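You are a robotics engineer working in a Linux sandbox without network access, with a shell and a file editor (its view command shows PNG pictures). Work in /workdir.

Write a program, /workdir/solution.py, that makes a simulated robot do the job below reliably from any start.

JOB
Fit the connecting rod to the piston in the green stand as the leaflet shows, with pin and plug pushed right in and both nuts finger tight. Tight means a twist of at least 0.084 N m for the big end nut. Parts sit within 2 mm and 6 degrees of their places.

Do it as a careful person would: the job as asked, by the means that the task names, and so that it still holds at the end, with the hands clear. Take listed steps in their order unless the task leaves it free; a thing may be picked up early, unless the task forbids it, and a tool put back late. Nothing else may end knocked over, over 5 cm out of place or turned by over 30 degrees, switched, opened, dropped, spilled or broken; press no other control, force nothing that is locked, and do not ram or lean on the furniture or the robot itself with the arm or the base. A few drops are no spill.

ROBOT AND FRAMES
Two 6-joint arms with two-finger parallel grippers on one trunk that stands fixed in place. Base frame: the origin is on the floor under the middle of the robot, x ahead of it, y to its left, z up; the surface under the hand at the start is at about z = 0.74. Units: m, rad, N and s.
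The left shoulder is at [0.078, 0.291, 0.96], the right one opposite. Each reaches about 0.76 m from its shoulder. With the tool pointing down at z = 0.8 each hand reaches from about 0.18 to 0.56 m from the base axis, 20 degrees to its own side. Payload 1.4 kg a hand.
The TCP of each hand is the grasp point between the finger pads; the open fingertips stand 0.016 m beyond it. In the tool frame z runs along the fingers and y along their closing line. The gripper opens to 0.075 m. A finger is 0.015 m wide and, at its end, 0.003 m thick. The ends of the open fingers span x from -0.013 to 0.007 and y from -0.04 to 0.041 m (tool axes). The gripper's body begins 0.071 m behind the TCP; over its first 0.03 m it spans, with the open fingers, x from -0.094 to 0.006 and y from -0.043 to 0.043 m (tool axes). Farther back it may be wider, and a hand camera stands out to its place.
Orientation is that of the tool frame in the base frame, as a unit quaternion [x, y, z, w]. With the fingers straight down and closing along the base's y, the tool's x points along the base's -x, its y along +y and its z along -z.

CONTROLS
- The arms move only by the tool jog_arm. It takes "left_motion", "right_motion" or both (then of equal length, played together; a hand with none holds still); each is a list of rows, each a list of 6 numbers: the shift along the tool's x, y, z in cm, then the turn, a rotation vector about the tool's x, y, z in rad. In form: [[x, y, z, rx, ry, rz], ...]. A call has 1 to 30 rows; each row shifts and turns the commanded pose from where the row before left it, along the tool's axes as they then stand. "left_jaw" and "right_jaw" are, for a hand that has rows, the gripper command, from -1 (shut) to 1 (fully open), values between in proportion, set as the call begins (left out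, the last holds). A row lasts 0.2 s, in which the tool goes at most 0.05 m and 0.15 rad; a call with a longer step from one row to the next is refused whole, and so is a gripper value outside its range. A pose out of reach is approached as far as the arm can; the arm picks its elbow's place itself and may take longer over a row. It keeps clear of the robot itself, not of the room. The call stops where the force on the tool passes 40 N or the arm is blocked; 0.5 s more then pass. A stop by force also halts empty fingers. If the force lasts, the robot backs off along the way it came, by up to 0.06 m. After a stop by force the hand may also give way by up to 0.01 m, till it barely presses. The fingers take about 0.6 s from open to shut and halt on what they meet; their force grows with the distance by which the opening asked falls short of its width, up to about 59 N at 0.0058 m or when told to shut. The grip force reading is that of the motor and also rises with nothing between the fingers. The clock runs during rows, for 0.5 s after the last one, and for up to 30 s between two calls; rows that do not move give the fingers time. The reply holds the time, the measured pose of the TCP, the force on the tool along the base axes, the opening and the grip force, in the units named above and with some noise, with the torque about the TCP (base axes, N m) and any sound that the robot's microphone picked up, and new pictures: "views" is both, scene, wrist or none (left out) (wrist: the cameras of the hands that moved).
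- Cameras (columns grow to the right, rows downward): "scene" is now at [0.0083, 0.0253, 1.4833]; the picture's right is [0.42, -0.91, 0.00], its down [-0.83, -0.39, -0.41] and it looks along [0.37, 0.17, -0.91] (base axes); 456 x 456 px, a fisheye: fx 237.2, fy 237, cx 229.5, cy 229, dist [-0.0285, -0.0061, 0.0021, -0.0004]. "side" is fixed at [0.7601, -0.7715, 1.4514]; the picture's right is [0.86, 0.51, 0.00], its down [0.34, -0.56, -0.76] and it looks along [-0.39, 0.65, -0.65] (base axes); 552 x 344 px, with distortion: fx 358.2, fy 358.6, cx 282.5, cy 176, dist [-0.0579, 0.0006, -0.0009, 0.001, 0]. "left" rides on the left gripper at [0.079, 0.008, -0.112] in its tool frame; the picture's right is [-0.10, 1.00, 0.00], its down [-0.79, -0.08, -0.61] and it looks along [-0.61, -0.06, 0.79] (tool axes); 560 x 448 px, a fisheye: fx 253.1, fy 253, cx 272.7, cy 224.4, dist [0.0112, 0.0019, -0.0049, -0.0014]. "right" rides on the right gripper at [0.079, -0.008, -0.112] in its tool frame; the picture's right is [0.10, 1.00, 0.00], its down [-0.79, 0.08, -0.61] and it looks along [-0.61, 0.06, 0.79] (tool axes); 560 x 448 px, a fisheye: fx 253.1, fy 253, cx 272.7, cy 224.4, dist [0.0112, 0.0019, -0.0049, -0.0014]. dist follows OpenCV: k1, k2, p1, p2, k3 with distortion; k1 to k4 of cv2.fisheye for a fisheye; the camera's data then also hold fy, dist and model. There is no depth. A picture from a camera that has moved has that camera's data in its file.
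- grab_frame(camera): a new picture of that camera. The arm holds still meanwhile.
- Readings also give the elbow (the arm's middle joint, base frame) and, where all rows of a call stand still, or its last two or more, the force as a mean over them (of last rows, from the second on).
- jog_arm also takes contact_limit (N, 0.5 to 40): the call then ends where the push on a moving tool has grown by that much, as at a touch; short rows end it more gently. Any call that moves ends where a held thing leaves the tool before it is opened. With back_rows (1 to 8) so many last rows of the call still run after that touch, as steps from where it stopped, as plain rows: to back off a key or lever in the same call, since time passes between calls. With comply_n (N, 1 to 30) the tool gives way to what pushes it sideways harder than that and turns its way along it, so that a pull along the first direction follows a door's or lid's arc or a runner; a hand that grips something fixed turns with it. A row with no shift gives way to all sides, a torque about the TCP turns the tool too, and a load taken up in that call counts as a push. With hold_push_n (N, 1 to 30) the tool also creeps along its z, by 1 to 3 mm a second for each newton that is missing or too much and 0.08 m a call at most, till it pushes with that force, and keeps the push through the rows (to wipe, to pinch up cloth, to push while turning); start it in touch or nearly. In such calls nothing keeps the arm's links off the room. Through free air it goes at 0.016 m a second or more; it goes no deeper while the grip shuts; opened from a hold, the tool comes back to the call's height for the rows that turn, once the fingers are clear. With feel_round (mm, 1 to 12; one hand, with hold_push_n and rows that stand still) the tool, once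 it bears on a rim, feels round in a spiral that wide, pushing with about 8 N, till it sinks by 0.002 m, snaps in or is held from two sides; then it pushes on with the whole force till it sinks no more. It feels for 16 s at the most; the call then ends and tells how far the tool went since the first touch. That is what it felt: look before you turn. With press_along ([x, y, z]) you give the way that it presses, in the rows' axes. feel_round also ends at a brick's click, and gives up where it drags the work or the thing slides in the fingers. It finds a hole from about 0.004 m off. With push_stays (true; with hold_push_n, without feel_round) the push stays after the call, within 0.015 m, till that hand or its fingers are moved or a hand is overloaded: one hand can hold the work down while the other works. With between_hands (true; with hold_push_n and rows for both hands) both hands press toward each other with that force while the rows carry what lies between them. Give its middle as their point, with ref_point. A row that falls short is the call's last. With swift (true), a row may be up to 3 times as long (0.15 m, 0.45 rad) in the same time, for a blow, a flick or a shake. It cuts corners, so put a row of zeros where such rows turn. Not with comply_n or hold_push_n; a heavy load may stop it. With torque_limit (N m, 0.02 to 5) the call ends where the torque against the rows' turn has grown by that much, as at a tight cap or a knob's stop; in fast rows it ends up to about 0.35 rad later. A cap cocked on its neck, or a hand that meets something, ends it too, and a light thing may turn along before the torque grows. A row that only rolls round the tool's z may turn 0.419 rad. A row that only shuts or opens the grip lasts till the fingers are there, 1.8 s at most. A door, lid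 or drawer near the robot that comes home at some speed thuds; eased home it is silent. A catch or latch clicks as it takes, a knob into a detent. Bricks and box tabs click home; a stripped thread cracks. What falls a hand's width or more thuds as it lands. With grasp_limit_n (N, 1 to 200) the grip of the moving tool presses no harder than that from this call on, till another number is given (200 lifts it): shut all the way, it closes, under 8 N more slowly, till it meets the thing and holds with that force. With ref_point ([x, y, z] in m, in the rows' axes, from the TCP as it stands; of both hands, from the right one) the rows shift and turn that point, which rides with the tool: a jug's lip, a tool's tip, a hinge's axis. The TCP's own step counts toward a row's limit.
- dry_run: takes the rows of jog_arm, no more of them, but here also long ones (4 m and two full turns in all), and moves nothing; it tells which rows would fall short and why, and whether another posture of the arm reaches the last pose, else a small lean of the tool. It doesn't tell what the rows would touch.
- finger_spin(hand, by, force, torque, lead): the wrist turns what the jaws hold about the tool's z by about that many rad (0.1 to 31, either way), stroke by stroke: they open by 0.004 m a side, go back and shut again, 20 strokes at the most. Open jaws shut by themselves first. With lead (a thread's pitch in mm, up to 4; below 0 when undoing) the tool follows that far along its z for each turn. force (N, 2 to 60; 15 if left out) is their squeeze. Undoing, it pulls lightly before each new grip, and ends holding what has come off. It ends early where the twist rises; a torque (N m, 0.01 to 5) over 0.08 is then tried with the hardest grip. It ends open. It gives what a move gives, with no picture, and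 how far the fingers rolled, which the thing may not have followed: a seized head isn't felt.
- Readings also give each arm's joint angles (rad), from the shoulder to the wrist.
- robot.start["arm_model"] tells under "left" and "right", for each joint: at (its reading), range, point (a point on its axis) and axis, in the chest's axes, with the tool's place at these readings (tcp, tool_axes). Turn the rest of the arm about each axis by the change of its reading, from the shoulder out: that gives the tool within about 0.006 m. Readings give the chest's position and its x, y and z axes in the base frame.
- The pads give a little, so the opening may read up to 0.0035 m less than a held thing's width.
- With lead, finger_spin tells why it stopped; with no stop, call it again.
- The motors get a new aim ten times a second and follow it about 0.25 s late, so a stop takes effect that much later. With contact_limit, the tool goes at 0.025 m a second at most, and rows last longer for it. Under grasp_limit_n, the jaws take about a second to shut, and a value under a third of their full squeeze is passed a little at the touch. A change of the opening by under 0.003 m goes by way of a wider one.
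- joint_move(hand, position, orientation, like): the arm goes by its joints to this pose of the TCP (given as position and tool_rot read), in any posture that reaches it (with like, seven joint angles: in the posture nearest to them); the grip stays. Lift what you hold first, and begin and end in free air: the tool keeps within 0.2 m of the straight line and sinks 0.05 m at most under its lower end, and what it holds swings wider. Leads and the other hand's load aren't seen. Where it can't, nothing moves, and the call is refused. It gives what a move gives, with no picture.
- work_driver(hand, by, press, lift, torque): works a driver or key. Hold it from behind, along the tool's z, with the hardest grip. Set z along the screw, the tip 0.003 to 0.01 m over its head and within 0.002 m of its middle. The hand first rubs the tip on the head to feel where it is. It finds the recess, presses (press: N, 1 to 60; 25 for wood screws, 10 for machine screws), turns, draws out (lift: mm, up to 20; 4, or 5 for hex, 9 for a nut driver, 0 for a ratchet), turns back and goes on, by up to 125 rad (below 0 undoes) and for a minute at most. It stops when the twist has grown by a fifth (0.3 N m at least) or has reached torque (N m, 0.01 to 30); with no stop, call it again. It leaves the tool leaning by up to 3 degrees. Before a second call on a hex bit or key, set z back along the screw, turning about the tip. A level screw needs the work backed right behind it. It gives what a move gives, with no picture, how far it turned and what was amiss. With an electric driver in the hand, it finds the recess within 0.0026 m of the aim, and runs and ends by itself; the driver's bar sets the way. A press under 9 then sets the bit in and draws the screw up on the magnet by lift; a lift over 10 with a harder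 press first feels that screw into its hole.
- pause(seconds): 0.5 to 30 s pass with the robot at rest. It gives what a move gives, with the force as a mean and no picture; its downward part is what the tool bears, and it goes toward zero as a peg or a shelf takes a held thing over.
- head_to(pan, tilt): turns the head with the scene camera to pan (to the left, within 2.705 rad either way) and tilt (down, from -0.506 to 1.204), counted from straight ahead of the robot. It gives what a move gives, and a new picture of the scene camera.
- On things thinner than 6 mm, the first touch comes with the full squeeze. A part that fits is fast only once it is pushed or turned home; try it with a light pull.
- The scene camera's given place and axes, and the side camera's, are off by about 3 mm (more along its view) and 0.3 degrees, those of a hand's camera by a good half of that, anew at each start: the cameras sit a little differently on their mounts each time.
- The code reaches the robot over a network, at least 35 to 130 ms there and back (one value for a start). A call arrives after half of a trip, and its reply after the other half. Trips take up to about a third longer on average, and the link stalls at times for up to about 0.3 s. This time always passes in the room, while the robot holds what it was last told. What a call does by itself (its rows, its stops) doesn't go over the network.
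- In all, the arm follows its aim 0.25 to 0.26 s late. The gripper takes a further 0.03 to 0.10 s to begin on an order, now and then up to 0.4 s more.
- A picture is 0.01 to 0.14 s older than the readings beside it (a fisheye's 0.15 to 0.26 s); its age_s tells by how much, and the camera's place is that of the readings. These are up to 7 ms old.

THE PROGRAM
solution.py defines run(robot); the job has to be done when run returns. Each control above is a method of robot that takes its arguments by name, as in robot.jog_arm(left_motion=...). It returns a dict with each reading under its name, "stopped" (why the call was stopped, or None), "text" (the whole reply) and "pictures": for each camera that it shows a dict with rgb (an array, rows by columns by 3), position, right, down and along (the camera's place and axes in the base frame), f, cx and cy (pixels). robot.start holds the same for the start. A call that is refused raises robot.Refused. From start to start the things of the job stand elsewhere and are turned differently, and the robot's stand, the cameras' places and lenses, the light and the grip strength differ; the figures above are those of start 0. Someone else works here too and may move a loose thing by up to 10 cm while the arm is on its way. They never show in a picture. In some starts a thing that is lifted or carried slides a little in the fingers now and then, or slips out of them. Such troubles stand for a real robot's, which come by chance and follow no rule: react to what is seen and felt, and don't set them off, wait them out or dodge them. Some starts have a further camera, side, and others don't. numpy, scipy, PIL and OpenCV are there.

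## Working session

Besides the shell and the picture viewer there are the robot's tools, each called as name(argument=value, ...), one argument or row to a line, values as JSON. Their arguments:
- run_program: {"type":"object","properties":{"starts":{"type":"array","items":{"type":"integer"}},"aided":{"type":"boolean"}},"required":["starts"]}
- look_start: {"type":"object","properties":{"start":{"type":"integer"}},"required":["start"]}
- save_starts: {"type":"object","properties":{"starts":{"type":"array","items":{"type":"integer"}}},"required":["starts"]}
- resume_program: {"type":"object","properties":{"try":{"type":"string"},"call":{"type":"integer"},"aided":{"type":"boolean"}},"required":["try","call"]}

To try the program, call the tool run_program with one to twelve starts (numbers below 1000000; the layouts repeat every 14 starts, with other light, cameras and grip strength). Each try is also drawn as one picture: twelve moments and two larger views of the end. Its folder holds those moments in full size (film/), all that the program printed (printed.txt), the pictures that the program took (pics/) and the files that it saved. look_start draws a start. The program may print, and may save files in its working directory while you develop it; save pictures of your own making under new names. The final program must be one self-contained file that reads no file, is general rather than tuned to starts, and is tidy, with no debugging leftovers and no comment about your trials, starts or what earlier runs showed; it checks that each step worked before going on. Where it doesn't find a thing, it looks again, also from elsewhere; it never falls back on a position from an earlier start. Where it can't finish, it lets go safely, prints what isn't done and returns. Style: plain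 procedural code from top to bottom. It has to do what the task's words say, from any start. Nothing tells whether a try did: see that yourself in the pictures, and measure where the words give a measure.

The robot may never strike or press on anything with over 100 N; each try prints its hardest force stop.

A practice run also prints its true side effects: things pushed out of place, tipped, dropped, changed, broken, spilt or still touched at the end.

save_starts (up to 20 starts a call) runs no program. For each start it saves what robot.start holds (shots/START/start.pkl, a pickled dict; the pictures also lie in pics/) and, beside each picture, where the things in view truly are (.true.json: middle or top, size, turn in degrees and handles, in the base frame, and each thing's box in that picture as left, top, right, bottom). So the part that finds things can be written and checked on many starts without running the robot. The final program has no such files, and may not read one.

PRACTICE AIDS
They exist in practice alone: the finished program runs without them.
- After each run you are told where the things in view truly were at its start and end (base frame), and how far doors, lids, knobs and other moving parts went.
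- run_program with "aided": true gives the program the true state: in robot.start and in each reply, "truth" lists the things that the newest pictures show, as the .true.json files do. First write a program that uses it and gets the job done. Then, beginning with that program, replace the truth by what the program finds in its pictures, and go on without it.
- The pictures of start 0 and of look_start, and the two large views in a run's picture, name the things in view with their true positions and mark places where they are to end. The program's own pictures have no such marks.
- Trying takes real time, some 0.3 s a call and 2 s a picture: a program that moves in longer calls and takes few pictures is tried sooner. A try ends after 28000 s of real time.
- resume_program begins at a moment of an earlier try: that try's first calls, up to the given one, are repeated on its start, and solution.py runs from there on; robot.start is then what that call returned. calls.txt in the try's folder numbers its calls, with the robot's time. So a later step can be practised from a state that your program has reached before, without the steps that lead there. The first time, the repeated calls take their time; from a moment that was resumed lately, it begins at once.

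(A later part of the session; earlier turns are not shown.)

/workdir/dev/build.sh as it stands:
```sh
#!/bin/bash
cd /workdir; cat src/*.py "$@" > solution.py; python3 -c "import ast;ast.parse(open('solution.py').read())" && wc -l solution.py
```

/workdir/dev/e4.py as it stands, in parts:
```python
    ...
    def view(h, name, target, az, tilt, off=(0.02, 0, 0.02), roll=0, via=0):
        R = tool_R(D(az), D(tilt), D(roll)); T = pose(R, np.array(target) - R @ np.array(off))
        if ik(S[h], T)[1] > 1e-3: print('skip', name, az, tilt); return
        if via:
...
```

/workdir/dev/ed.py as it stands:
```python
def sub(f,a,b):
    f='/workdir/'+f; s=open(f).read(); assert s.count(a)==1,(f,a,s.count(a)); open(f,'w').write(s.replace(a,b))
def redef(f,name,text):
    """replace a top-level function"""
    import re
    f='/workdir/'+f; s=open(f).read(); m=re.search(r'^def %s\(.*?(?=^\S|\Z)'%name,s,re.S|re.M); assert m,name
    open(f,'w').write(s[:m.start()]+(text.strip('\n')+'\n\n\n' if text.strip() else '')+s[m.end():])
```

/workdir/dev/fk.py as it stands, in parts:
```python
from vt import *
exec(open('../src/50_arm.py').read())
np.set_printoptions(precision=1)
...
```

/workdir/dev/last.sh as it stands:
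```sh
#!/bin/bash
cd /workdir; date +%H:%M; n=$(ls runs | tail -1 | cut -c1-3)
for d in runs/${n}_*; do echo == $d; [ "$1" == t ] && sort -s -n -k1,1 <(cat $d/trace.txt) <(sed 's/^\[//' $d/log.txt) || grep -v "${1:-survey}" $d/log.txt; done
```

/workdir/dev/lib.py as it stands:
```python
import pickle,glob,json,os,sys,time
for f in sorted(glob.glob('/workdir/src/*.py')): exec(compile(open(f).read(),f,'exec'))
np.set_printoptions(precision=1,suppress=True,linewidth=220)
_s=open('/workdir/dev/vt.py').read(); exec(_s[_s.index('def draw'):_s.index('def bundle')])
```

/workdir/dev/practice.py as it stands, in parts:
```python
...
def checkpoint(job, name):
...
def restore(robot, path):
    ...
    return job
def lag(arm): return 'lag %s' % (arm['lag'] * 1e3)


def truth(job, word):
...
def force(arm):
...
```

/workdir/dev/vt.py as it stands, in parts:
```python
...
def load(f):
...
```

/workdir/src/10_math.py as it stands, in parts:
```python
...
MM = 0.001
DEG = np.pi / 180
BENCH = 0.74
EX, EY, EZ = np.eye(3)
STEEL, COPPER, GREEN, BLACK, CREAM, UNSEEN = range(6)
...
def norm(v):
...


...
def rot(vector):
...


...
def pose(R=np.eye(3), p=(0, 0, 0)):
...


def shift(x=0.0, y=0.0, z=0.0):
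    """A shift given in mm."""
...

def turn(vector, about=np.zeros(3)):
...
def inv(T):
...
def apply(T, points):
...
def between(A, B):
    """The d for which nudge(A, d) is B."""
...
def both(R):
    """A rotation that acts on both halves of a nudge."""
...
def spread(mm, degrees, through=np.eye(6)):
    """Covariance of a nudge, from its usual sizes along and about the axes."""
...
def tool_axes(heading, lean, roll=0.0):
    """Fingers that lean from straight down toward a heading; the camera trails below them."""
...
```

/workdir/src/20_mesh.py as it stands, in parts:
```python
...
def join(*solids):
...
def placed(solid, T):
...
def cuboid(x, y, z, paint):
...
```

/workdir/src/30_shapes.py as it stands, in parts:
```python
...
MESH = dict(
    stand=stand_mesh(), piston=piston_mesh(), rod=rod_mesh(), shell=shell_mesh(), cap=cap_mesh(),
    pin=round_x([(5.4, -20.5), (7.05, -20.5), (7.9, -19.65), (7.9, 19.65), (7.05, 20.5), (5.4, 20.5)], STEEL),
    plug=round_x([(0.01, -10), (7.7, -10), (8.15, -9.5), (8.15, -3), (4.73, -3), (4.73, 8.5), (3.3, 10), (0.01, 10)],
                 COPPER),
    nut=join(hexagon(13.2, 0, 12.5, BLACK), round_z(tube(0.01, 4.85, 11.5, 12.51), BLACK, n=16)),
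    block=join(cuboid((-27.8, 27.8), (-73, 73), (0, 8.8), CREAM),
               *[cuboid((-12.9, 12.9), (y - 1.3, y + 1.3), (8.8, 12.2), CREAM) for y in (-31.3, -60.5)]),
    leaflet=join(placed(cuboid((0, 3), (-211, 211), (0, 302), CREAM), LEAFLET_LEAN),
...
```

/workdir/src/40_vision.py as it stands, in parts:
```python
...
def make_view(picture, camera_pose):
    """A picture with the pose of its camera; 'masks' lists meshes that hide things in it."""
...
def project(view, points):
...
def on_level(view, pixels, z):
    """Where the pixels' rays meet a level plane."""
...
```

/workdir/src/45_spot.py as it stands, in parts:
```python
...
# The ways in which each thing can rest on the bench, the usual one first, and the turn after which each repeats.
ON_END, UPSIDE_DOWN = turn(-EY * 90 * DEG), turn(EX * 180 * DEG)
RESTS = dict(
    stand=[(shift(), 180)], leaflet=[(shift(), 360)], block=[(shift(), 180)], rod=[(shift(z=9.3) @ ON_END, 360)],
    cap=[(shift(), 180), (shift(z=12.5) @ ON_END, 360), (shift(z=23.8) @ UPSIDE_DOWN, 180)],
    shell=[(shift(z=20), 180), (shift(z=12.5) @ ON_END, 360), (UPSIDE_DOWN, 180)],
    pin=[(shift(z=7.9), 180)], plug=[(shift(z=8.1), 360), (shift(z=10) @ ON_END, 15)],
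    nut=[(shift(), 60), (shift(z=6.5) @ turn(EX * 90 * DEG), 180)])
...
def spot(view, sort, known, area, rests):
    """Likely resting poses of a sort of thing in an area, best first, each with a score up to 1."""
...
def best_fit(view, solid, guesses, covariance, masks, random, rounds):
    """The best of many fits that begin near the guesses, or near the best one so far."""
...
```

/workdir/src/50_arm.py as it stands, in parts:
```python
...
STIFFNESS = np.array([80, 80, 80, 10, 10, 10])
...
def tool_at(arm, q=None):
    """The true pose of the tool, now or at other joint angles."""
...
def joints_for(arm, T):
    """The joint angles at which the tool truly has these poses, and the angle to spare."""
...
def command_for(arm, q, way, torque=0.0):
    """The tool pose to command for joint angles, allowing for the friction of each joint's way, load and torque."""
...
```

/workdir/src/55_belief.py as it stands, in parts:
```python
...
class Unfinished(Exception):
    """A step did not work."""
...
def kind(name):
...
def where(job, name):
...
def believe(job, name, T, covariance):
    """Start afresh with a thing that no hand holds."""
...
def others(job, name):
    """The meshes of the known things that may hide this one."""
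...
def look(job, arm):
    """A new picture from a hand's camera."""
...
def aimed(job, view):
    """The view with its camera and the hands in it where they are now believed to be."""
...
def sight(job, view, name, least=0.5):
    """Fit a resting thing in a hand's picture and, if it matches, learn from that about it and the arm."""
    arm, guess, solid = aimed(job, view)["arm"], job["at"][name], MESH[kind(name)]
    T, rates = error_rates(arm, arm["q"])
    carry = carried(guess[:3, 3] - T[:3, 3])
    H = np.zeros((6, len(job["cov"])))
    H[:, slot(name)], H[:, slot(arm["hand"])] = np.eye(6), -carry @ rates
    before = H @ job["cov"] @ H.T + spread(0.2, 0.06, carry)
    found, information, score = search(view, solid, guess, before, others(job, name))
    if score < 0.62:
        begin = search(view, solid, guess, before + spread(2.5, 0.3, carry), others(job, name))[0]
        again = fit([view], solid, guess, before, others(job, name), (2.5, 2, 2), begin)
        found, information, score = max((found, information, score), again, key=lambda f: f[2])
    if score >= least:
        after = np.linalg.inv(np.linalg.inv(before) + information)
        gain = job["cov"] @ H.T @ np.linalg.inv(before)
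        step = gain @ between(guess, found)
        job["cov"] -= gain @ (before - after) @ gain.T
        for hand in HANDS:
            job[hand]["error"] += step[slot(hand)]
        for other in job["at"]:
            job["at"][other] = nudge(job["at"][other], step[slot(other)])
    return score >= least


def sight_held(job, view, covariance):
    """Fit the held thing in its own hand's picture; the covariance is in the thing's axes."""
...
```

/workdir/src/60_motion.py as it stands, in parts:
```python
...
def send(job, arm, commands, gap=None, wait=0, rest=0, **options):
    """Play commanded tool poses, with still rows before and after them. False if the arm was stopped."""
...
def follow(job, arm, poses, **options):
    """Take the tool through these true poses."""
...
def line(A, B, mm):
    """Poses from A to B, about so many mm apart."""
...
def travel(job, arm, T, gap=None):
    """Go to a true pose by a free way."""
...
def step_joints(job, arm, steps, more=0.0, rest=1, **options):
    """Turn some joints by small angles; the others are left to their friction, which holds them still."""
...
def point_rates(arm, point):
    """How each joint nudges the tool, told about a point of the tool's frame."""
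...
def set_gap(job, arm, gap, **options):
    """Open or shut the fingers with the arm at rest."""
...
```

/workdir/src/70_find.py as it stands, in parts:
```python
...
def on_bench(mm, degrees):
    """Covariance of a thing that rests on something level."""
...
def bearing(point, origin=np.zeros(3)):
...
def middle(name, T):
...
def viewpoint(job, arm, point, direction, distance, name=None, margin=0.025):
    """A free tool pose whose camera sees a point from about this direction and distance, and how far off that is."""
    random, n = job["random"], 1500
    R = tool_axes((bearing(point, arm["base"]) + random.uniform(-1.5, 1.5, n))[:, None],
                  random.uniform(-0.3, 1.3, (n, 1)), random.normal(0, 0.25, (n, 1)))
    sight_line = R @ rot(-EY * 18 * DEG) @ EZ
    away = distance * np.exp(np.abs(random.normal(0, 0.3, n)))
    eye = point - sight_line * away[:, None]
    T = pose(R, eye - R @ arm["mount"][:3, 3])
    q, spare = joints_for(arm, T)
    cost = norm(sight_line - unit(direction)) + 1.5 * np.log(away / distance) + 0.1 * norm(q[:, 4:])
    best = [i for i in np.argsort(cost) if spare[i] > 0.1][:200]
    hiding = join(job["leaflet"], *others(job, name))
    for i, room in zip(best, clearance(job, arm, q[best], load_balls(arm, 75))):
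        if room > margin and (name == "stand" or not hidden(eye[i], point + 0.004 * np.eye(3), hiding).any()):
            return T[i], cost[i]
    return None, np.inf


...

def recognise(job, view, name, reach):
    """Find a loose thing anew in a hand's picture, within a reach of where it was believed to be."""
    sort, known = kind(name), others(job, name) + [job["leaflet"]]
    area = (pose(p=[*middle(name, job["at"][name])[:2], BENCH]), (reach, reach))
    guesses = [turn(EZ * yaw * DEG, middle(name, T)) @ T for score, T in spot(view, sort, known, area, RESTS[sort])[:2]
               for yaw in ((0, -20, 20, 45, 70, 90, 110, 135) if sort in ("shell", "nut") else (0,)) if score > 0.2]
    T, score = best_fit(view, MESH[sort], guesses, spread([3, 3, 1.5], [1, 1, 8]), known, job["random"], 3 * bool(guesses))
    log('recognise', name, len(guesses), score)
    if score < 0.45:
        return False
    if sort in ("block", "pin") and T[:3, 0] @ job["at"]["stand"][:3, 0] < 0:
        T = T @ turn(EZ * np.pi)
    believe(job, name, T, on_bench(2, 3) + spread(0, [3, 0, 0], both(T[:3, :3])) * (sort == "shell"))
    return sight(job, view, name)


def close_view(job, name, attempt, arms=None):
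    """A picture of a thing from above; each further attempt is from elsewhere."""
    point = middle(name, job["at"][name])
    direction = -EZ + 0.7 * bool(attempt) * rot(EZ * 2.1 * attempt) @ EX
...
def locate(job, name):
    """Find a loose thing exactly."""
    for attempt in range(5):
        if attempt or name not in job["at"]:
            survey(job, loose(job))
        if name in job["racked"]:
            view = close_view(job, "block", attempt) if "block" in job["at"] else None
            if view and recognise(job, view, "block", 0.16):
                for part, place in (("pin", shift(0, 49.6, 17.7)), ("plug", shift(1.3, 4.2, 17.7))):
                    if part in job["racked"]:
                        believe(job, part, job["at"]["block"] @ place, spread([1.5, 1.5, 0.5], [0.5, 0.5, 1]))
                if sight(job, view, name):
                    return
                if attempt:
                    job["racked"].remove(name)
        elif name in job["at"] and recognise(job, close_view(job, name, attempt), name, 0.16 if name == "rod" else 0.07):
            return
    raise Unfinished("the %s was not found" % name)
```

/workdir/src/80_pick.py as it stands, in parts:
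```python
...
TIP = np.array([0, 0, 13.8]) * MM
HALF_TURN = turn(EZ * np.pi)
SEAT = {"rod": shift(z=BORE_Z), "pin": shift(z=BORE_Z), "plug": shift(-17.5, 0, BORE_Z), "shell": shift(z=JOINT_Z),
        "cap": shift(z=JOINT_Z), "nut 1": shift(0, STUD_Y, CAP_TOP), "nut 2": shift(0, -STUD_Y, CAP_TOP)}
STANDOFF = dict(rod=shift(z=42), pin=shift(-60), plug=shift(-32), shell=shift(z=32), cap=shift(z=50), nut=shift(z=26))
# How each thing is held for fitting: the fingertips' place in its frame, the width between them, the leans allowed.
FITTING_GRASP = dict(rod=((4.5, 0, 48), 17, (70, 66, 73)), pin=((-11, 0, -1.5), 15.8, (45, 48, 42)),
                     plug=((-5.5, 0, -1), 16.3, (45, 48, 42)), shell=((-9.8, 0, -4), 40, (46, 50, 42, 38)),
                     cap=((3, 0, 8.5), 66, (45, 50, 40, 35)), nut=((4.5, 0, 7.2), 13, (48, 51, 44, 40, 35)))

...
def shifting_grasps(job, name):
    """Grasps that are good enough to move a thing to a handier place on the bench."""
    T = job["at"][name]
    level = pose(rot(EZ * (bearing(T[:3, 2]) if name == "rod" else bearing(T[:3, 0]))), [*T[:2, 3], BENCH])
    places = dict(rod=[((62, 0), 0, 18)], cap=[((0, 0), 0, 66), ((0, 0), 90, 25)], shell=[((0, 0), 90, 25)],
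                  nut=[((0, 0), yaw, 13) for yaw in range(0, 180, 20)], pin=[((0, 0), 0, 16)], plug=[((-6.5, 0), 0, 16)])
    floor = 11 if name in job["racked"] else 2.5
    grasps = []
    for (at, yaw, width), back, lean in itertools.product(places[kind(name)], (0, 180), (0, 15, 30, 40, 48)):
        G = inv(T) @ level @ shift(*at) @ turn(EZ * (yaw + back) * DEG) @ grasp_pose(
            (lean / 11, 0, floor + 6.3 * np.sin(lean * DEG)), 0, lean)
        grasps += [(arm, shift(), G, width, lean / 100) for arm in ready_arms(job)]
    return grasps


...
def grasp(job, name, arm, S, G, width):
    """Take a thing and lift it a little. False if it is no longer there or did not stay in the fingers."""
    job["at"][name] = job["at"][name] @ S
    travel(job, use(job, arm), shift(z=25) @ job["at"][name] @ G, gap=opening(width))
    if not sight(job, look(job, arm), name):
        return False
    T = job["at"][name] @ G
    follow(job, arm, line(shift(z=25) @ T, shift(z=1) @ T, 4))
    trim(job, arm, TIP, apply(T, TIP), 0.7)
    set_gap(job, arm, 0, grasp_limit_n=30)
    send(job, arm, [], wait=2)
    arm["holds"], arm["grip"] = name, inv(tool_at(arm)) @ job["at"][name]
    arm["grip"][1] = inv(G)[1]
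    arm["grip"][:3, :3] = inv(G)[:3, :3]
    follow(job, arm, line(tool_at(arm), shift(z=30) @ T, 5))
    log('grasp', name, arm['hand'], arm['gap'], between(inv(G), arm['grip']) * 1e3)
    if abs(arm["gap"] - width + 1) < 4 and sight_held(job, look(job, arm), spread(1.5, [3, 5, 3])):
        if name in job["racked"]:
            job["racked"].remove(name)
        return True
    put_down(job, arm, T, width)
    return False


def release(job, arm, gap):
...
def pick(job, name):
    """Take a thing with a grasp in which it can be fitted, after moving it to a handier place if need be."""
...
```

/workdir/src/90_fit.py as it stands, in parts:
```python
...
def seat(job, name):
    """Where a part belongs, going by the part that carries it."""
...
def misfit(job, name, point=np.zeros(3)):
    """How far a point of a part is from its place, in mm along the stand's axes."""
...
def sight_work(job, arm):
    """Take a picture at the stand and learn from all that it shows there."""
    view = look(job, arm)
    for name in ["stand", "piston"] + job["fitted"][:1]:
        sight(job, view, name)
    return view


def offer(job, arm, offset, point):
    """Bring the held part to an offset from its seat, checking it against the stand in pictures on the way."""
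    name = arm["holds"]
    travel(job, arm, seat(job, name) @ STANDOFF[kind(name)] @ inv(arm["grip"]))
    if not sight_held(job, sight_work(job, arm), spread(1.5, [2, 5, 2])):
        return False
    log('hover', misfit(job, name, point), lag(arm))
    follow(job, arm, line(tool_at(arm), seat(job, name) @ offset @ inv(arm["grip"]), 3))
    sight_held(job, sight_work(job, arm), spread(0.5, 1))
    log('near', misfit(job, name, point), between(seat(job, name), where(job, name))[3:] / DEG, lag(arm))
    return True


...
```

View /workdir/v/a.png

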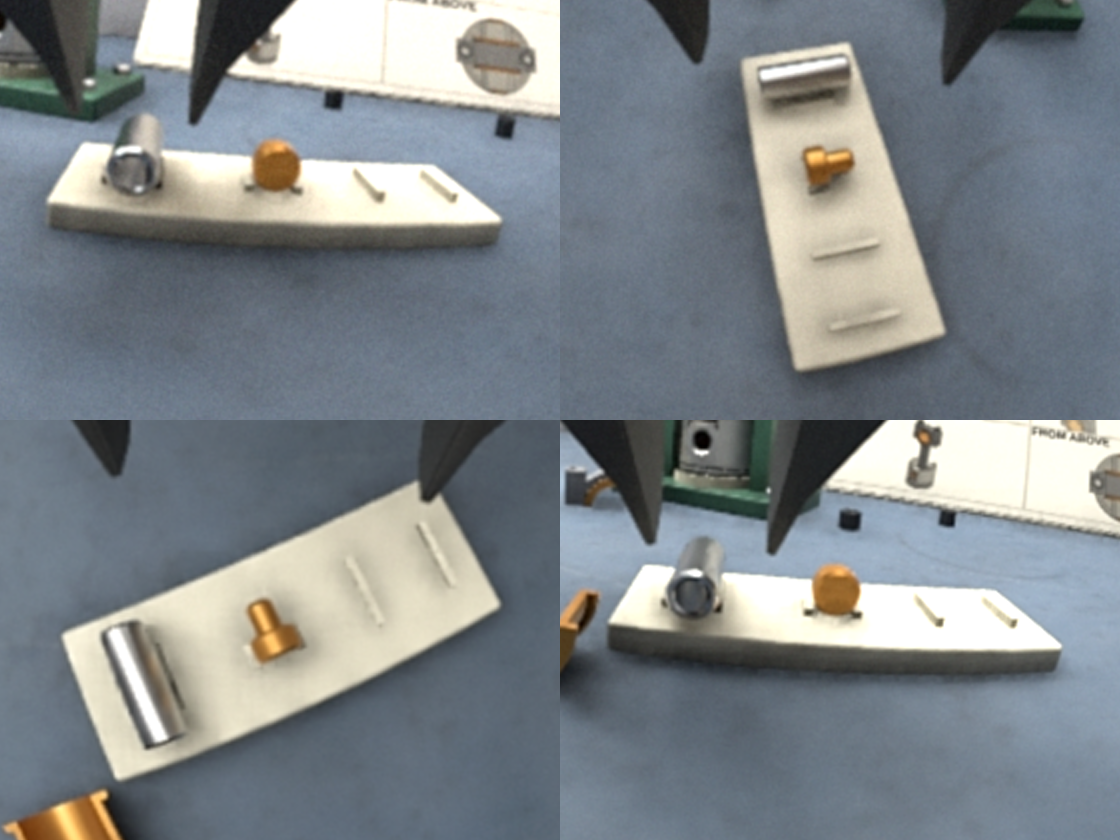

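```bash
cd /workdir; cat > dev/t11.py <<'E'
exec(open('/workdir/dev/lib.py').read())
log=print
def V(d,n):
    P=pickle.load(open(f'runs/{d}/p{int(n):04d}.pkl','rb')); job=P['job']; hand=list(P['pictures'])[0]
    v=make_view(P['pictures'][hand],None); v['arm']=job[hand]; return job,aimed(job,v)
for d,ns in (('016_start0',(152,154,156,158)),('016_start2',(200,202))):
    j0,_=V(d,ns[0]); jl,_=V(d,ns[-1])
    for n in ns:
        job,v=V(d,n); v['arm']['error']=j0[v['arm']['hand']]['error']; aimed(job,v)
        g=jl['at']['block']; g=pose(rot(EZ*bearing(g[:3,0])),[*g[:2,3],BENCH])
        for th in (7,8,9):
            m=join(cuboid((-28, 28), (-73, 73), (0, th), CREAM),*[cuboid((-12.9, 12.9), (y - 1.3, y + 1.3), (th, th+3.4), CREAM) for y in (-31.3, -60.5)])
            masks=[placed(MESH[k],jl['at'][k]) for k in ('pin','plug')]
            T,s=best_fit(v,m,[g],spread(3,[1,1,2]),masks,np.random.default_rng(0),5)
            print(d,n,th,'%.2f'%s,between(g,T)*1e3)
E
python3 dev/t11.py
```

```text
016_start0 152 7 0.91 [ 0.1 -0.8 -2.7 -7.5 28.2 -3.2]
016_start0 152 8 0.90 [ 0.1 -0.8 -3.7 -7.9 32.7 -3.2]
016_start0 152 9 0.90 [ 0.1 -0.8 -4.7 -4.2 23.4 -3. ]
016_start0 154 7 0.68 [ 2.7  1.5  2.6 -0.  -3.4  6.1]
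016_start0 154 8 0.66 [ 3.2  1.6  1.6 -2.  -0.8 -0.6]
016_start0 154 9 0.71 [ 2.8  1.6  0.6 -0.7 -3.8  2.9]
016_start0 156 7 0.83 [  0.9  -2.4  -1.6 -30.8 -19.5  -1.8]
016_start0 156 8 0.82 [  0.9  -2.5  -2.6 -31.5 -15.   -1.3]
016_start0 156 9 0.85 [-0.   0.6 -2.7 -7.4  4.6  0.9]
016_start0 158 7 0.69 [ 3.   1.8  2.6 -0.1 -3.7  2.5]
016_start0 158 8 0.67 [ 3.4  1.9  1.6 -0.9 -0.6 -3.2]
016_start0 158 9 0.72 [ 3.   1.9  0.6 -0.3 -4.1  0.2]
016_start2 200 7 0.92 [ -0.   -0.1  -0.4 -25.4  49.3   0.6]
016_start2 200 8 0.92 [ -0.1  -0.1  -1.4 -24.9  47.9   0.6]
016_start2 200 9 0.92 [ -0.1  -0.1  -2.4 -23.   39.6   0.7]
016_start2 202 7 0.57 [ -2.1   0.1   3.   41.6 -67.   29.8]
016_start2 202 8 0.60 [ -0.9   0.5   1.9  34.6 -56.   25.5]
016_start2 202 9 0.59 [ -0.5   0.8   1.1  27.3 -41.4  25.8]
```

```bash
cd /workdir; cat > /tmp/e.py <<'E'
import sys; sys.path.insert(0,'/workdir/dev')
from ed import *
sub('src/30_shapes.py','cuboid((-27.8, 27.8), (-73, 73), (0, 8.8), CREAM)','cuboid((-27.5, 27.5), (-72, 72), (0, 9), CREAM)')
sub('src/30_shapes.py','(8.8, 12.2), CREAM) for y in (-31.3, -60.5)','(9, 12.4), CREAM) for y in (-30.9, -59.7)')
sub('src/50_arm.py','rod=2.7','rod=3.0')
sub('src/55_belief.py','''    before = H @ job["cov"] @ H.T + spread(0.2, 0.06, carry)
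''','''    depth = np.r_[guess[:3, 3] - view["T"][:3, 3], 0, 0, 0] * (0 if name == "stand" else 0.01)
    before = H @ job["cov"] @ H.T + spread(0.2, 0.06, carry) + np.outer(depth, depth)
''')
redef('src/70_find.py','recognise','''
def recognise(job, view, name, reach):
    """Find a loose thing anew in a hand's picture, within a reach of where it was believed to be."""
    sort, known = kind(name), others(job, name) + [job["leaflet"]]
    area = (pose(p=[*middle(name, job["at"][name])[:2], BENCH]), (reach, reach))
    guesses = [turn(EZ * yaw * DEG, middle(name, T)) @ T for score, T in spot(view, sort, known, area, RESTS[sort])[:2]
               for yaw in ((0, -20, 20, 45, 70, 90, 110, 135) if sort in ("shell", "nut") else (0,)) if score > 0.2]
    T, score = best_fit(view, MESH[sort], guesses, spread([3, 3, 1.5], [0.01, 0.01, 8]), known, job["random"],
                        3 * bool(guesses))
    log('recognise', name, len(guesses), score)
    if score < 0.45:
        return False
    rest = max(RESTS[sort], key=lambda entry: entry[0][2, :3] @ T[2, :3])[0]
    T[:3, 3] = on_level(view, project(view, T[:3, 3]), BENCH + rest[2, 3])
    if sort in ("block", "pin") and T[:3, 0] @ job["at"]["stand"][:3, 0] < 0:
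        T = T @ HALF_TURN
    believe(job, name, T, on_bench(2, 3) + spread(0, [3, 0, 0], both(T[:3, :3])) * (sort == "shell"))
    return sight(job, view, name)
''')
sub('src/70_find.py','if attempt or name not in job["at"]:','if attempt:')
sub('src/70_find.py','for attempt in range(5):','for attempt in range(6):')
sub('src/70_find.py','shift(0, 49.6, 17.7)','shift(0, 49.3, 17.7)')
sub('src/80_pick.py','HALF_TURN = turn(EZ * np.pi)\n','')
sub('src/45_spot.py','ON_END, UPSIDE_DOWN = turn(-EY * 90 * DEG), turn(EX * 180 * DEG)','ON_END, UPSIDE_DOWN, HALF_TURN = turn(-EY * 90 * DEG), turn(EX * np.pi), turn(EZ * np.pi)')
redef('src/60_motion.py','trim','''
def lead_joints(way):
    """The joint that best takes the tool down or ahead, then the two that best take it across that way."""
    return [1, 3, 4] if abs(way[2]) > 0.5 else [3, 1, 4]


def trim(job, arm, point, target, way=-EZ, short=(1, 6), within=0.8):
    """Bring a point of the tool to where one joint alone can carry it along a way onto a target.

    It then misses by at most so many mm, and is short of the target by between so many mm."""
    joints, more, last = lead_joints(way), np.zeros(6), np.zeros(6)
    for _ in range(8):
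        rates = point_rates(arm, point)[:3, joints] / MM
        angles, onward = np.linalg.solve(rates, (target - apply(tool_at(arm), point)) / MM), way @ rates
        wrong = norm(rates.T - np.outer(onward / onward[0], rates[:, 0])) * np.abs(angles) > within * np.array([1, 1, 0.7])
        wrong[0] = not short[0] < angles[0] * onward[0] < short[1]
        angles[0] -= np.mean(short) / onward[0]
        if not wrong.any():
            break
        step = np.zeros(6)
        step[joints] = np.clip(angles * wrong, -0.05, 0.05)
        more = np.where(step * last > 0.5 * last ** 2, more + 0.002, 0.0)
        step_joints(job, arm, step[None], more)
        last = step
    return not wrong.any()
''')
redef('src/60_motion.py','lower','''
def advance(job, arm, point, way, mm):
    """Take a point of the tool along a way by one joint alone, which adds no sideways jitter."""
    joint = lead_joints(way)[0]
    step = np.eye(6)[joint] * mm * MM / (way @ point_rates(arm, point)[:3, joint])
    step_joints(job, arm, np.linspace(0, 1, int(abs(mm) / 2.5) + 2)[1:, None] * step)
''')
redef('src/60_motion.py','bear','''
def bear(job, arm, poses, point, loads, **options):
    """Go through true poses while bearing with a load (force and torque, base axes) at a point of the tool."""
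    torque = np.array(loads) @ point_rates(arm, point)
    q = joints_for(arm, np.array(poses))[0]
    return send(job, arm, command_for(arm, q, np.tanh((q - arm["q"] + torque / STIFFNESS) / 0.01), torque), **options)
''')
sub('src/80_pick.py','rod=((4.5, 0, 48)','rod=((2.2, 0, 48)')
sub('src/80_pick.py','plug=((-5.5, 0, -1)','plug=((-6.5, 0, -1.5)')
sub('src/80_pick.py','nut=((4.5, 0, 7.2)','nut=((4.5, 0, 8)')
sub('src/80_pick.py','11 if name in job["racked"] else 2.5','12.5 if name in job["racked"] else 4')
sub('src/80_pick.py','''    if not sight(job, look(job, arm), name):
        return False
''','''    view = look(job, arm)
    if name in job["racked"]:
        sight(job, view, "block")
    if not sight(job, view, name):
        return False
''')
sub('src/80_pick.py','trim(job, arm, TIP, apply(T, TIP), 0.7)','trim(job, arm, TIP, apply(T, TIP), short=(-1, 1.3), within=1.5 if name in ("rod", "cap", "pin") else 0.9)')
sub('src/80_pick.py','''    arm["holds"], arm["grip"] = name, inv(tool_at(arm)) @ job["at"][name]
    arm["grip"][1] = inv(G)[1]
    arm["grip"][:3, :3] = inv(G)[:3, :3]
''','''    missed = apply(inv(T) @ tool_at(arm), TIP) - TIP
    arm["holds"], arm["grip"] = name, pose(p=-missed * [1, 0, 1]) @ inv(G)
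''')
s=open('/workdir/src/90_fit.py').read()
s=s[:s.index('def offer')]+'''def way_in(job, name):
    return job["at"]["stand"][:3, :3] @ (EX if name in ("pin", "plug") else -EZ)


def to_go(job, name, point=np.zeros(3)):
    """How many mm a point of a part has still to go along its way in."""
    return (apply(seat(job, name), point) - apply(where(job, name), point)) @ way_in(job, name) / MM


def before_seat(job, name, mm):
    return pose(p=-mm * MM * way_in(job, name)) @ seat(job, name)


def offer(job, arm, mm):
    """Bring the held part to so many mm before its seat, checking it against the stand in pictures on the way."""
    name = arm["holds"]
    travel(job, arm, seat(job, name) @ STANDOFF[kind(name)] @ inv(arm["grip"]))
    if not sight_held(job, sight_work(job, arm), spread(1.5, [2, 5, 2])):
        return False
    follow(job, arm, line(tool_at(arm), before_seat(job, name, mm) @ inv(arm["grip"]), 3))
    sight_held(job, sight_work(job, arm), spread(0.5, 1))
    log('near', misfit(job, name), between(seat(job, name), where(job, name))[3:] / DEG, lag(arm))
    return True


def press(job, arm, point, way, mm, force, sway=0.0):
    """Push a point of the tool on by so many mm and with a force, swaying sideways by another force."""
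    n = 14 if sway else 4 + int(mm / 3)
    share = np.minimum(np.arange(1, n + 1) / (n - 3), 1)[:, None]
    side = job["at"]["stand"][:3, 1]
    sways = np.array([[*side, 0, 0, 0], [*np.cross(way, side) * 1.4, 0, 0, 0], [0, 0, 0, *EZ * 0.2 * abs(way[2])]])
    loads = np.r_[force * way, 0, 0, 0] * np.minimum(np.arange(1, n + 1) / 2, 1)[:, None]
    loads[1:-1] += sway * np.sin(np.arange(n - 2)[:, None] * np.pi / 3 + [0, 1.6, 0.8]) @ sways
    bear(job, arm, pose(p=share * mm * MM * way) @ tool_at(arm), point, loads)


def work_in(job, arm, point, goal, force, sways=(0, 1, 2)):
    """Push the held part in till a point of it is so many mm from its seat; each time it sticks, sway it harder."""
    name = arm["holds"]
    for sway in sways:
        for _ in range(8):
            left = to_go(job, name, point) - goal
            if left < 0:
                return True
            press(job, arm, apply(arm["grip"], point), way_in(job, name), 2 if sway else min(left + 1, 7), force, sway)
            log('  work', sway, misfit(job, name, point))
            if to_go(job, name, point) - goal > left - 1.5:
                break
    return to_go(job, name, point) < goal


def enter(job, arm, point, entry, inside, force=2):
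    """Start a point of the held part through a narrow entry and on till it is inside, both in mm before its seat.

    Where it lands on an edge, it is drawn back and tried a little to the side."""
    name = arm["holds"]
    way, side = way_in(job, name), job["at"]["stand"][:3, 1]
    for a, b in ((0, 0), (2, 0), (-2, 0), (0, 2), (0, -2), (3.5, 0), (-3.5, 0)):
        tip = apply(arm["grip"], point)
        target = apply(before_seat(job, name, entry), point) + (a * np.cross(way, side) + b * side) * MM
        trim(job, arm, tip, target, way)
        advance(job, arm, tip, way, to_go(job, name, point) - entry + (6 if way[2] < -0.5 else 2))
        log('enter', a, b, misfit(job, name, point))
        if work_in(job, arm, point, inside, force, (0, 1)):
            return True
        follow(job, arm, line(tool_at(arm), before_seat(job, name, entry + 6) @ inv(arm["grip"]), 3))
        if not sight_held(job, sight_work(job, arm), spread(1, [1, 4, 1])):
            break
    return False


def withdraw(job, arm, x, z, **options):
    """Move the hand by so many mm along the stand's x and z."""
    T = tool_at(arm)
    follow(job, arm, line(T, pose(p=job["at"]["stand"][:3, :3] @ [x * MM, 0, z * MM]) @ T, 6), **options)


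def poke(job, arm, name, spot_on_part, start, force):
    """Push a part home with the shut fingertips, from so many mm before its seat. Returns the mm that it lacks."""
    way = way_in(job, name)
    corner = np.array([6.5 if way[2] < -0.5 else -6.5, 0, 15]) * MM
    goal = apply(seat(job, name), np.array(spot_on_part) * MM)
    R = job["at"]["stand"][:3, :3] @ tool_axes(0, 52 * DEG)
    set_gap(job, arm, 0)
    follow(job, arm, line(tool_at(arm), pose(R, goal - (start + 6) * MM * way - R @ corner), 4))
    trim(job, arm, corner, goal - start * MM * way, way)
    advance(job, arm, corner, way, (goal - apply(tool_at(arm), corner)) @ way / MM - start)
    left = np.inf
    for _ in range(8):
        press(job, arm, corner, way, 5, force if left < 4 else 2)
        left, earlier = (goal - apply(tool_at(arm), corner)) @ way / MM, left
        log('  poke', (apply(tool_at(arm), corner) - goal) @ job["at"]["stand"][:3, :3] * 1e3)
        if left > earlier - 0.5:
            break
    return left


def fit_rod(job):
    eye, shoulders = np.zeros(3), EZ * 90 * MM
    arm = pick(job, "rod")
    checkpoint(job, 'rod')
    offer(job, arm, 33)
    enter(job, arm, eye, 26, 21)
    work_in(job, arm, shoulders, 2, 6, (0, 1, 1.5, 2))
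    release(job, arm, 33)
    withdraw(job, arm, -40, 0)
    job["fitted"].append("rod")
    believe(job, "rod", seat(job, "rod"), spread([0.5, 0.4, 0.2], 0.5))
    set_gap(job, arm, 75)
    sight_work(job, arm)
    log('rod', misfit(job, 'rod'), misfit(job, 'rod', shoulders), truth(job, 'conn'))
    checkpoint(job, 'roddone')


def fit_pin(job, name):
    nose, entry, held_to = dict(pin=(20.5, 47.7, 23), plug=(10, 19.7, 9.5))[name]
    arm = pick(job, name)
    checkpoint(job, name)
    offer(job, arm, entry + 4)
    if not enter(job, arm, EX * nose * MM, entry, entry - 6):
        raise Unfinished("x")
    work_in(job, arm, EX * nose * MM, held_to, 5)
    left = to_go(job, name)
    release(job, arm, 28)
    withdraw(job, arm, -22, 0)
    sight_work(job, arm)
    checkpoint(job, name + 'in')
    log(name, left, truth(job, name))
    log('poked', poke(job, arm, name, (-nose, 0, 0), left, 15))
    withdraw(job, arm, -35, 10, gap=75)
    job["fitted"].append(name)
    believe(job, name, seat(job, name), spread(1, 1))
    sight_work(job, arm)
    log(name, truth(job, 'pi'))
    checkpoint(job, name + 'done')


def fit_shell(job):
    arm = pick(job, "shell")
    checkpoint(job, 'shell')
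    offer(job, arm, 20)
    enter(job, arm, np.zeros(3), 11, 6, 1)
    release(job, arm, 52)
    withdraw(job, arm, -30, 15, gap=75)
    sight_work(job, arm)
    job["fitted"].append("shell")
    believe(job, "shell", seat(job, "shell"), spread(1, 1))
    log('shell', truth(job, 'shell'))
    checkpoint(job, 'shelldone')


def fit_cap(job):
    arm = pick(job, "cap")
    checkpoint(job, 'cap')
    offer(job, arm, 47)
    enter(job, arm, np.zeros(3), 40, 35)
    work_in(job, arm, np.zeros(3), 0.5, 5)
    release(job, arm, 75)
    withdraw(job, arm, -30, 15)
    sight_work(job, arm)
    job["fitted"].append("cap")
    believe(job, "cap", seat(job, "cap"), spread(0.4, 0.5))
    log('cap', truth(job, 'cap'), truth(job, 'shell'))
    checkpoint(job, 'capdone')


'''
open('/workdir/src/90_fit.py','w').write(s)
E
python3 /tmp/e.py; cat > dev/x4.py <<'E'
@guarded
def run(robot):
    job = restore(robot, '016_start0/ck_roddone.pkl')
    believe(job, "rod", seat(job, "rod"), spread([0.5, 0.4, 0.2], 0.5))
    fit_pin(job, 'pin'); fit_pin(job, 'plug'); fit_shell(job); fit_cap(job)
E
dev/build.sh dev/practice.py dev/x4.py
```

```text
1720 solution.py
```

resume_program(
  try="016_start0",
  call=146,
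  aided=true,
)

```text
start 0: the program ran to its end; ended at 347 s after 48 calls; force stops 0; side effects: none; picture: runs/020_start0/film.png
truly, at the start (base frame, m): connecting rod middle [0.432, 0.104, 0.749], turned -76.0 degrees; gudgeon pin middle [0.45, -0.119, 0.758], turned -76.0 degrees; pin plug middle [0.462, -0.163, 0.758], turned -76.0 degrees; bearing shell middle [0.437, -0.025, 0.75], turned 27.0 degrees; rod cap middle [0.402, 0.307, 0.752], turned -13.0 degrees; big end nut middle [0.645, -0.196, 0.746], turned 20.0 degrees; big end nut middle [0.617, -0.313, 0.746], turned 2.0 degrees; engine piston middle [0.57, 0.0, 0.781], turned -90.0 degrees; pin block middle [0.462, -0.167, 0.747], turned -76.0 degrees
truly, at the end (base frame, m): connecting rod middle [0.57, 0.0, 0.852], turned 90.0 degrees; gudgeon pin middle [0.567, 0.0, 0.786], turned -90.0 degrees; pin plug middle [0.461, -0.163, 0.758], turned -77.0 degrees; bearing shell middle [0.437, -0.025, 0.75], turned 27.0 degrees; rod cap middle [0.402, 0.307, 0.752], turned -13.0 degrees; big end nut middle [0.645, -0.196, 0.746], turned 20.0 degrees; big end nut middle [0.617, -0.313, 0.746], turned 2.0 degrees; engine piston middle [0.571, 0.0, 0.781], turned -90.0 degrees; pin block middle [0.461, -0.168, 0.747], turned -76.0 degrees; leaflet middle [0.798, -0.243, 0.873], turned -93.0 degrees
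```

```bash
cd /workdir; dev/last.sh "fit \['\(stand\|piston\|rod\)" | cut -c1-220
```

```text
17:09
== runs/020_start0
[150 274s 102s] recognise block 2 0.9232180218537841
[150 274s 102s]   fit ['block'] 0.92 [-0.   0.   0.1 -4.4 -1.   0.1]
[150 274s 102s]   fit ['pin'] 0.89 [ 0.2 -0.  -1.3 -0.1  0.2 -1.7]
[150 274s 102s] plan pin right None
[153 283s 111s]   fit ['block'] 0.72 [-2.3  1.9  1.6  1.7 -3.5  1.1]
[153 283s 111s]   fit ['pin'] 0.63 [-0.8  0.8  0.3  0.3 -0.8  3.1]
[156 288s 114s]   trim True 2 [0.9 0.6 0.9]
[159 293s 120s] grasp pin right 14.7 [1.1 0.  0.1 0.  0.  0. ]
[160 293s 121s]   fit ['pin'] 0.62 [ 0.5 -0.4 -0.1 -6.6 11.4  9.2]
[160 293s 121s] CHECKPOINT pin
[162 297s 126s]   fit ['pin'] 0.52 [ 0.1  0.   0.1 -0.9 20.6 15.9]
[164 299s 130s]   fit ['pin'] 0.60 [ 0.1 -0.   0.2  0.5  1.7 -3.9]
[164 299s 130s] near [-53.7   0.5  -2.6] [-0.1  0.9  0.1] lag [  0.3  -5.8   2.6 -11.    8.8   0.3]
[171 306s 139s]   trim True 7 [-5.6 -5.1 -5. ]
[172 308s 141s] enter 0 0 [-49.   -1.2  -1.3]
[173 310s 143s]   work 0 [-38.9  -2.8   0.7]
[174 312s 146s]   work 0 [-35.9  -2.1   2.7]
[175 313s 149s]   work 0 [-35.2  -2.    2.5]
[176 317s 154s]   work 1 [-34.6  -2.3   2.8]
[177 321s 162s]   work 2 [-30.8  -3.4   2.1]
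[178 325s 168s]   work 2 [-22.6  -3.4   1.7]
[182 330s 174s] CHECKPOINT pinin
[182 330s 174s] pin 22.557350126295834 [('gudgeon pin', [0.547, 0.001, 0.786], -93.0, 91), ('pin plug', [0.461, -0.163, 0.758], -77.0, 90), ('pin block', [0.461, -0.168, 0.747], -76.0, 0)]
[187 337s 179s]   trim True 3 [-4.2 -3.2 -4.6]
[189 340s 181s]   poke [-14.9   0.5   3.9]
[190 341s 183s]   poke [-8.  -1.7  5.1]
[191 343s 185s]   poke [-4.5 -0.8  5.7]
[192 344s 187s]   poke [-4.5 -1.   5.5]
[192 344s 187s] poked 4.488778906021739
[194 347s 191s] pin [('gudgeon pin', [0.567, 0.0, 0.786], -90.0, 90), ('pin plug', [0.461, -0.163, 0.758], -77.0, 90), ('engine piston', [0.571, 0.0, 0.781], -90.0, 0), ('pin block', [0.461, -0.168, 0.747], -76.0, 0)]
[194 347s 191s] CHECKPOINT pindone
[194 347s 191s] Traceback (most recent call last):
  File "solution.py", line 1705, in run
    try: f(robot)
         ~^^^^^^^
  File "solution.py", line 1720, in run
    fit_pin(job, 'pin'); fit_pin(job, 'plug'); fit_shell(job); fit_cap(job)
                         ~~~~~~~^^^^^^^^^^^^^
  File "solution.py", line 1606, in fit_pin
    arm = pick(job, name)
  File "solution.py", line 1451, in pick
    locate(job, name)
    ~~~~~~^^^^^^^^^^^
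  File "solution.py", line 1275, in locate
    view = close_view(job, "block", attempt) if "block" in job["at"] else None
           ~~~~~~~~~~^^^^^^^^^^^^^^^^^^^^^^^
  File "solution.py", line 1249, in close_view
    raise Unfinished("no hand gets a view of the " + name)
<run_path>.Unfinished: no hand gets a view of the block
```

```bash
cd /workdir; cat > /tmp/e.py <<'E'
import sys; sys.path.insert(0,'/workdir/dev')
from ed import *
sub('src/70_find.py','hiding = join(job["leaflet"], *others(job, name))','hiding = join(job["leaflet"], placed(join(MESH["stand"], MESH["piston"]), job["at"]["stand"]))')
E
python3 /tmp/e.py; cat > dev/x4.py <<'E'
@guarded
def run(robot):
    job = restore(robot, '020_start0/ck_pindone.pkl')
    fit_pin(job, 'plug'); fit_shell(job); fit_cap(job)
E
dev/build.sh dev/practice.py dev/x4.py
```

```text
1719 solution.py
```

resume_program(
  try="020_start0",
  call=194,
  aided=true,
)

```text
start 0: the program ran to its end; ended at 543 s after 113 calls; force stops 0; side effects: none; picture: runs/021_start0/film.png
truly, at the start (base frame, m): connecting rod middle [0.432, 0.104, 0.749], turned -76.0 degrees; gudgeon pin middle [0.45, -0.119, 0.758], turned -76.0 degrees; pin plug middle [0.462, -0.163, 0.758], turned -76.0 degrees; bearing shell middle [0.437, -0.025, 0.75], turned 27.0 degrees; rod cap middle [0.402, 0.307, 0.752], turned -13.0 degrees; big end nut middle [0.645, -0.196, 0.746], turned 20.0 degrees; big end nut middle [0.617, -0.313, 0.746], turned 2.0 degrees; engine piston middle [0.57, 0.0, 0.781], turned -90.0 degrees; pin block middle [0.462, -0.167, 0.747], turned -76.0 degrees
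truly, at the end (base frame, m): connecting rod middle [0.57, 0.0, 0.852], turned 90.0 degrees; gudgeon pin middle [0.57, 0.0, 0.786], turned -89.0 degrees; pin plug middle [0.551, 0.112, 0.747], turned -97.0 degrees; bearing shell middle [0.384, -0.012, 0.75], turned 165.0 degrees; rod cap middle [0.571, 0.0, 0.903], turned -91.0 degrees; big end nut middle [0.645, -0.196, 0.746], turned 20.0 degrees; big end nut middle [0.617, -0.313, 0.746], turned 2.0 degrees; engine piston middle [0.57, 0.0, 0.781], turned -89.0 degrees; pin block middle [0.454, -0.171, 0.747], turned -76.0 degrees; leaflet middle [0.798, -0.243, 0.873], turned -93.0 degrees
```

```bash
cd /workdir; dev/last.sh "fit \['\(stand\|piston\|rod\)" | cut -c1-220
```

```text
17:16
== runs/021_start0
[196 353s 103s] recognise block 2 0.8971410211856766
[196 353s 103s]   fit ['block'] 0.90 [-0.1 -0.   0.7 -2.4  3.9 -0.1]
[196 353s 103s]   fit ['plug'] 0.71 [ 0.2  0.7 -0.8 -0.   0.8 -2. ]
[196 353s 103s] plan plug right None
[198 360s 110s]   fit ['block'] 0.69 [-1.3  0.1  1.   1.8 -5.   0.1]
[198 360s 110s]   fit ['plug'] 0.78 [-0.3  0.2  0.   0.1 -0.  -0.4]
[200 364s 114s]   trim True 1 [0.6 0.1 1.1]
[203 370s 121s] grasp plug right 14.5 [2.4 0.  0.1 0.  0.  0. ]
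[204 370s 123s]   fit ['plug'] 0.73 [-0.2  0.3 -0.4  2.9 -9.2 -3.6]
[204 370s 123s] CHECKPOINT plug
[206 373s 130s]   fit ['plug'] 0.54 [ 0.1 -0.1 -0.  -0.2 -4.1 -0.7]
[208 376s 135s]   fit ['plug'] 0.45 [-0.  -0.  -0.2 -0.  -1.5 -0.1]
[208 376s 135s] near [-26.3   0.9  -3.5] [-0.3  0.3  0.1] lag [-2.4 -7.2 -2.  -3.3 -2.4 -2. ]
[213 381s 142s]   trim True 5 [-4.7 -4.3 -4.3]
[214 382s 144s] enter 0 0 [-17.9   1.6   1.1]
[215 384s 146s]   work 0 [-13.1   3.2   5.1]
[216 386s 149s]   work 0 [-12.1   1.6   5.9]
[217 389s 155s]   work 1 [-11.9   1.5   5.8]
[218 393s 163s]   work 2 [-12.1   1.    5.4]
[222 398s 172s] CHECKPOINT plugin
[222 398s 172s] plug 12.052621640793138 [('pin plug', [0.551, 0.112, 0.747], -97.0, 73)]
[231 409s 181s]   trim True 7 [-3.8 -2.9 -3.8]
[233 412s 184s]   poke [ 0.3  3.  12.2]
[234 414s 188s] NOTE jog_arm stopped in row 7 (right hand): the arm was blocked (hand on something outside); the commanded pose is now the measured one stops so far: 1 | stopped in row 7 (right hand): the arm was blocked
[235 415s 190s] NOTE joint_move None stops so far: 1
[235 415s 190s]   poke [ 0.7  2.9 13.3]
[235 415s 190s] poked -0.717427821463885
[236 418s 192s] NOTE jog_arm None stops so far: 1
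[237 418s 194s] plug [('gudgeon pin', [0.57, 0.0, 0.786], -88.0, 90), ('pin plug', [0.551, 0.112, 0.747], -97.0, 73), ('engine piston', [0.57, 0.0, 0.781], -88.0, 0), ('pin block', [0.454, -0.171, 0.747], -76.0, 0)]
[237 418s 194s] CHECKPOINT plugdone
[238 426s 200s] NOTE jog_arm None stops so far: 1
[239 426s 201s] NOTE jog_arm None stops so far: 1
[240 426s 205s] recognise shell 16 0.93085058330014
[240 426s 205s]   fit ['shell'] 0.93 [  0.    0.1  -0.2 -13.3  17.9  -0. ]
[240 426s 205s] plan shell right None
[241 434s 212s] NOTE jog_arm None stops so far: 1
[242 434s 214s]   fit ['shell'] 0.83 [  0.4  -0.9  -1.3   7.1 -20.7   0.8]
[243 437s 216s] NOTE jog_arm None stops so far: 1
[244 438s 217s] NOTE jog_arm None stops so far: 1
[245 439s 218s] NOTE jog_arm None stops so far: 1
[246 440s 219s] NOTE jog_arm None stops so far: 1
[247 441s 220s] NOTE jog_arm None stops so far: 1
[248 442s 221s] NOTE jog_arm None stops so far: 1
[249 443s 222s] NOTE jog_arm None stops so far: 1
[250 444s 222s] NOTE jog_arm None stops so far: 1
[251 445s 223s] NOTE jog_arm None stops so far: 1
[251 445s 223s]   trim False 8 [-5.  -2.5 -2.5]
[252 446s 225s] NOTE jog_arm None stops so far: 1
[253 447s 226s] NOTE jog_arm None stops so far: 1
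[254 450s 229s] NOTE jog_arm None stops so far: 1
[254 450s 229s] grasp shell right 38.4 [-1.5  0.  -1.9  0.   0.   0. ]
[255 450s 230s]   fit ['shell'] 0.90 [   1.     0.7   -0.4   -1.   -18.8 -128.7]
[255 450s 230s] CHECKPOINT shell
[256 456s 238s] NOTE jog_arm None stops so far: 1
[257 456s 240s]   fit ['shell'] 0.64 [ -1.1   0.   -1.1  -1.9 105.9  -4.2]
[258 462s 247s] NOTE jog_arm None stops so far: 1
[259 462s 249s]   fit ['shell'] 0.66 [-0.   0.   0.   3.   5.5  2.3]
[259 462s 249s] near [-21.7  -7.7 -19.7] [-3.1  7.   1.4] lag [ -1.6 -32.5 -23.9 -71.   28.9  -6. ]
[260 463s 252s] NOTE jog_arm None stops so far: 1
[261 464s 253s] NOTE jog_arm None stops so far: 1
[262 465s 254s] NOTE jog_arm None stops so far: 1
[263 466s 256s] NOTE jog_arm None stops so far: 1
[264 467s 257s] NOTE jog_arm None stops so far: 1
[265 468s 259s] NOTE jog_arm None stops so far: 1
[266 469s 261s] NOTE jog_arm None stops so far: 1
[267 470s 263s] NOTE jog_arm None stops so far: 1
[267 470s 263s]   trim False 8 [-21.5  -8.3 -29.4]
[268 473s 266s] NOTE jog_arm None stops so far: 1
[268 473s 266s] enter 0 0 [-24.8  -9.2 -18. ]
[269 474s 267s] NOTE jog_arm None stops so far: 1
[270 476s 268s] NOTE jog_arm None stops so far: 1
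[271 478s 270s] NOTE jog_arm None stops so far: 1
[272 478s 272s] shell [('bearing shell', [0.384, -0.012, 0.75], 165.0, 180)]
[272 478s 272s] CHECKPOINT shelldone
[273 485s 278s] NOTE jog_arm None stops so far: 1
[274 490s 281s] NOTE jog_arm None stops so far: 1
[275 490s 285s] recognise cap 2 0.8571899194007329
[275 490s 285s]   fit ['cap'] 0.86 [-0.  -0.1  1.2  0.6  0.5 -0.4]
[275 490s 285s] plan cap left None
[276 497s 291s] NOTE jog_arm None stops so far: 1
[277 497s 293s]   fit ['cap'] 0.63 [  1.3   1.1   1.3   1.3 -15.7   2.4]
[278 500s 295s] NOTE jog_arm None stops so far: 1
[279 500s 296s] NOTE jog_arm None stops so far: 1
[280 501s 297s] NOTE jog_arm None stops so far: 1
[281 502s 298s] NOTE jog_arm None stops so far: 1
[281 502s 298s]   trim True 3 [ 0.8 -0.9 -0.2]
[282 504s 300s] NOTE jog_arm None stops so far: 1
[283 505s 301s] NOTE jog_arm None stops so far: 1
[284 508s 305s] NOTE jog_arm None stops so far: 1
[284 508s 305s] grasp cap left 66.69999999999999 [-0.5  0.  -0.3  0.   0.   0. ]
[285 508s 307s]   fit ['cap'] 0.80 [-0.2  0.7  0.1 12.7 30.6 48.7]
[285 508s 307s] CHECKPOINT cap
[286 514s 316s] NOTE jog_arm None stops so far: 1
[287 514s 318s]   fit ['cap'] 0.75 [-0.2  0.1  0.1  2.3 -5.8  3.5]
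[288 516s 321s] NOTE jog_arm None stops so far: 1
[289 516s 324s]   fit ['cap'] 0.74 [ 0.  -0.  -0.  -0.4 -0.5 -0.3]
[289 516s 324s] near [-5.  -1.6 44.2] [ 0.3  0.1 -0.6] lag [  5.8   2.5 -42.8  -0.   -4.1  -3.2]
[290 517s 326s] NOTE jog_arm None stops so far: 1
[291 518s 328s] NOTE jog_arm None stops so far: 1
[292 519s 329s] NOTE jog_arm None stops so far: 1
[293 520s 331s] NOTE jog_arm None stops so far: 1
[294 521s 333s] NOTE jog_arm None stops so far: 1
[295 522s 335s] NOTE jog_arm None stops so far: 1
[296 523s 337s] NOTE jog_arm None stops so far: 1
[297 524s 339s] NOTE jog_arm None stops so far: 1
[297 524s 339s]   trim False 8 [-0.7 -0.  -3.5]
[298 525s 341s] NOTE jog_arm None stops so far: 1
[298 525s 341s] enter 0 0 [-1.9 -1.1 33.3]
[299 527s 344s] NOTE jog_arm None stops so far: 1
[299 527s 344s]   work 0 [-2.4 -1.2  6. ]
[300 529s 349s] NOTE jog_arm None stops so far: 1
[300 529s 349s]   work 0 [-1.8 -1.1  2.2]
[301 530s 352s] NOTE jog_arm None stops so far: 1
[301 530s 352s]   work 0 [-1.2 -0.4  2.1]
[302 533s 360s] NOTE jog_arm None stops so far: 1
[302 533s 360s]   work 1 [-0.8 -0.6  1.8]
[303 537s 367s] NOTE jog_arm None stops so far: 1
[303 537s 367s]   work 2 [0.8 0.  1.2]
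[304 538s 370s] NOTE jog_arm None stops so far: 1
[305 540s 373s] NOTE jog_arm None stops so far: 1
[306 543s 376s] NOTE jog_arm None stops so far: 1
[307 543s 379s] cap [('rod cap', [0.571, 0.0, 0.903], -91.0, 0)] [('bearing shell', [0.384, -0.012, 0.75], 165.0, 180)]
[307 543s 379s] CHECKPOINT capdone
```

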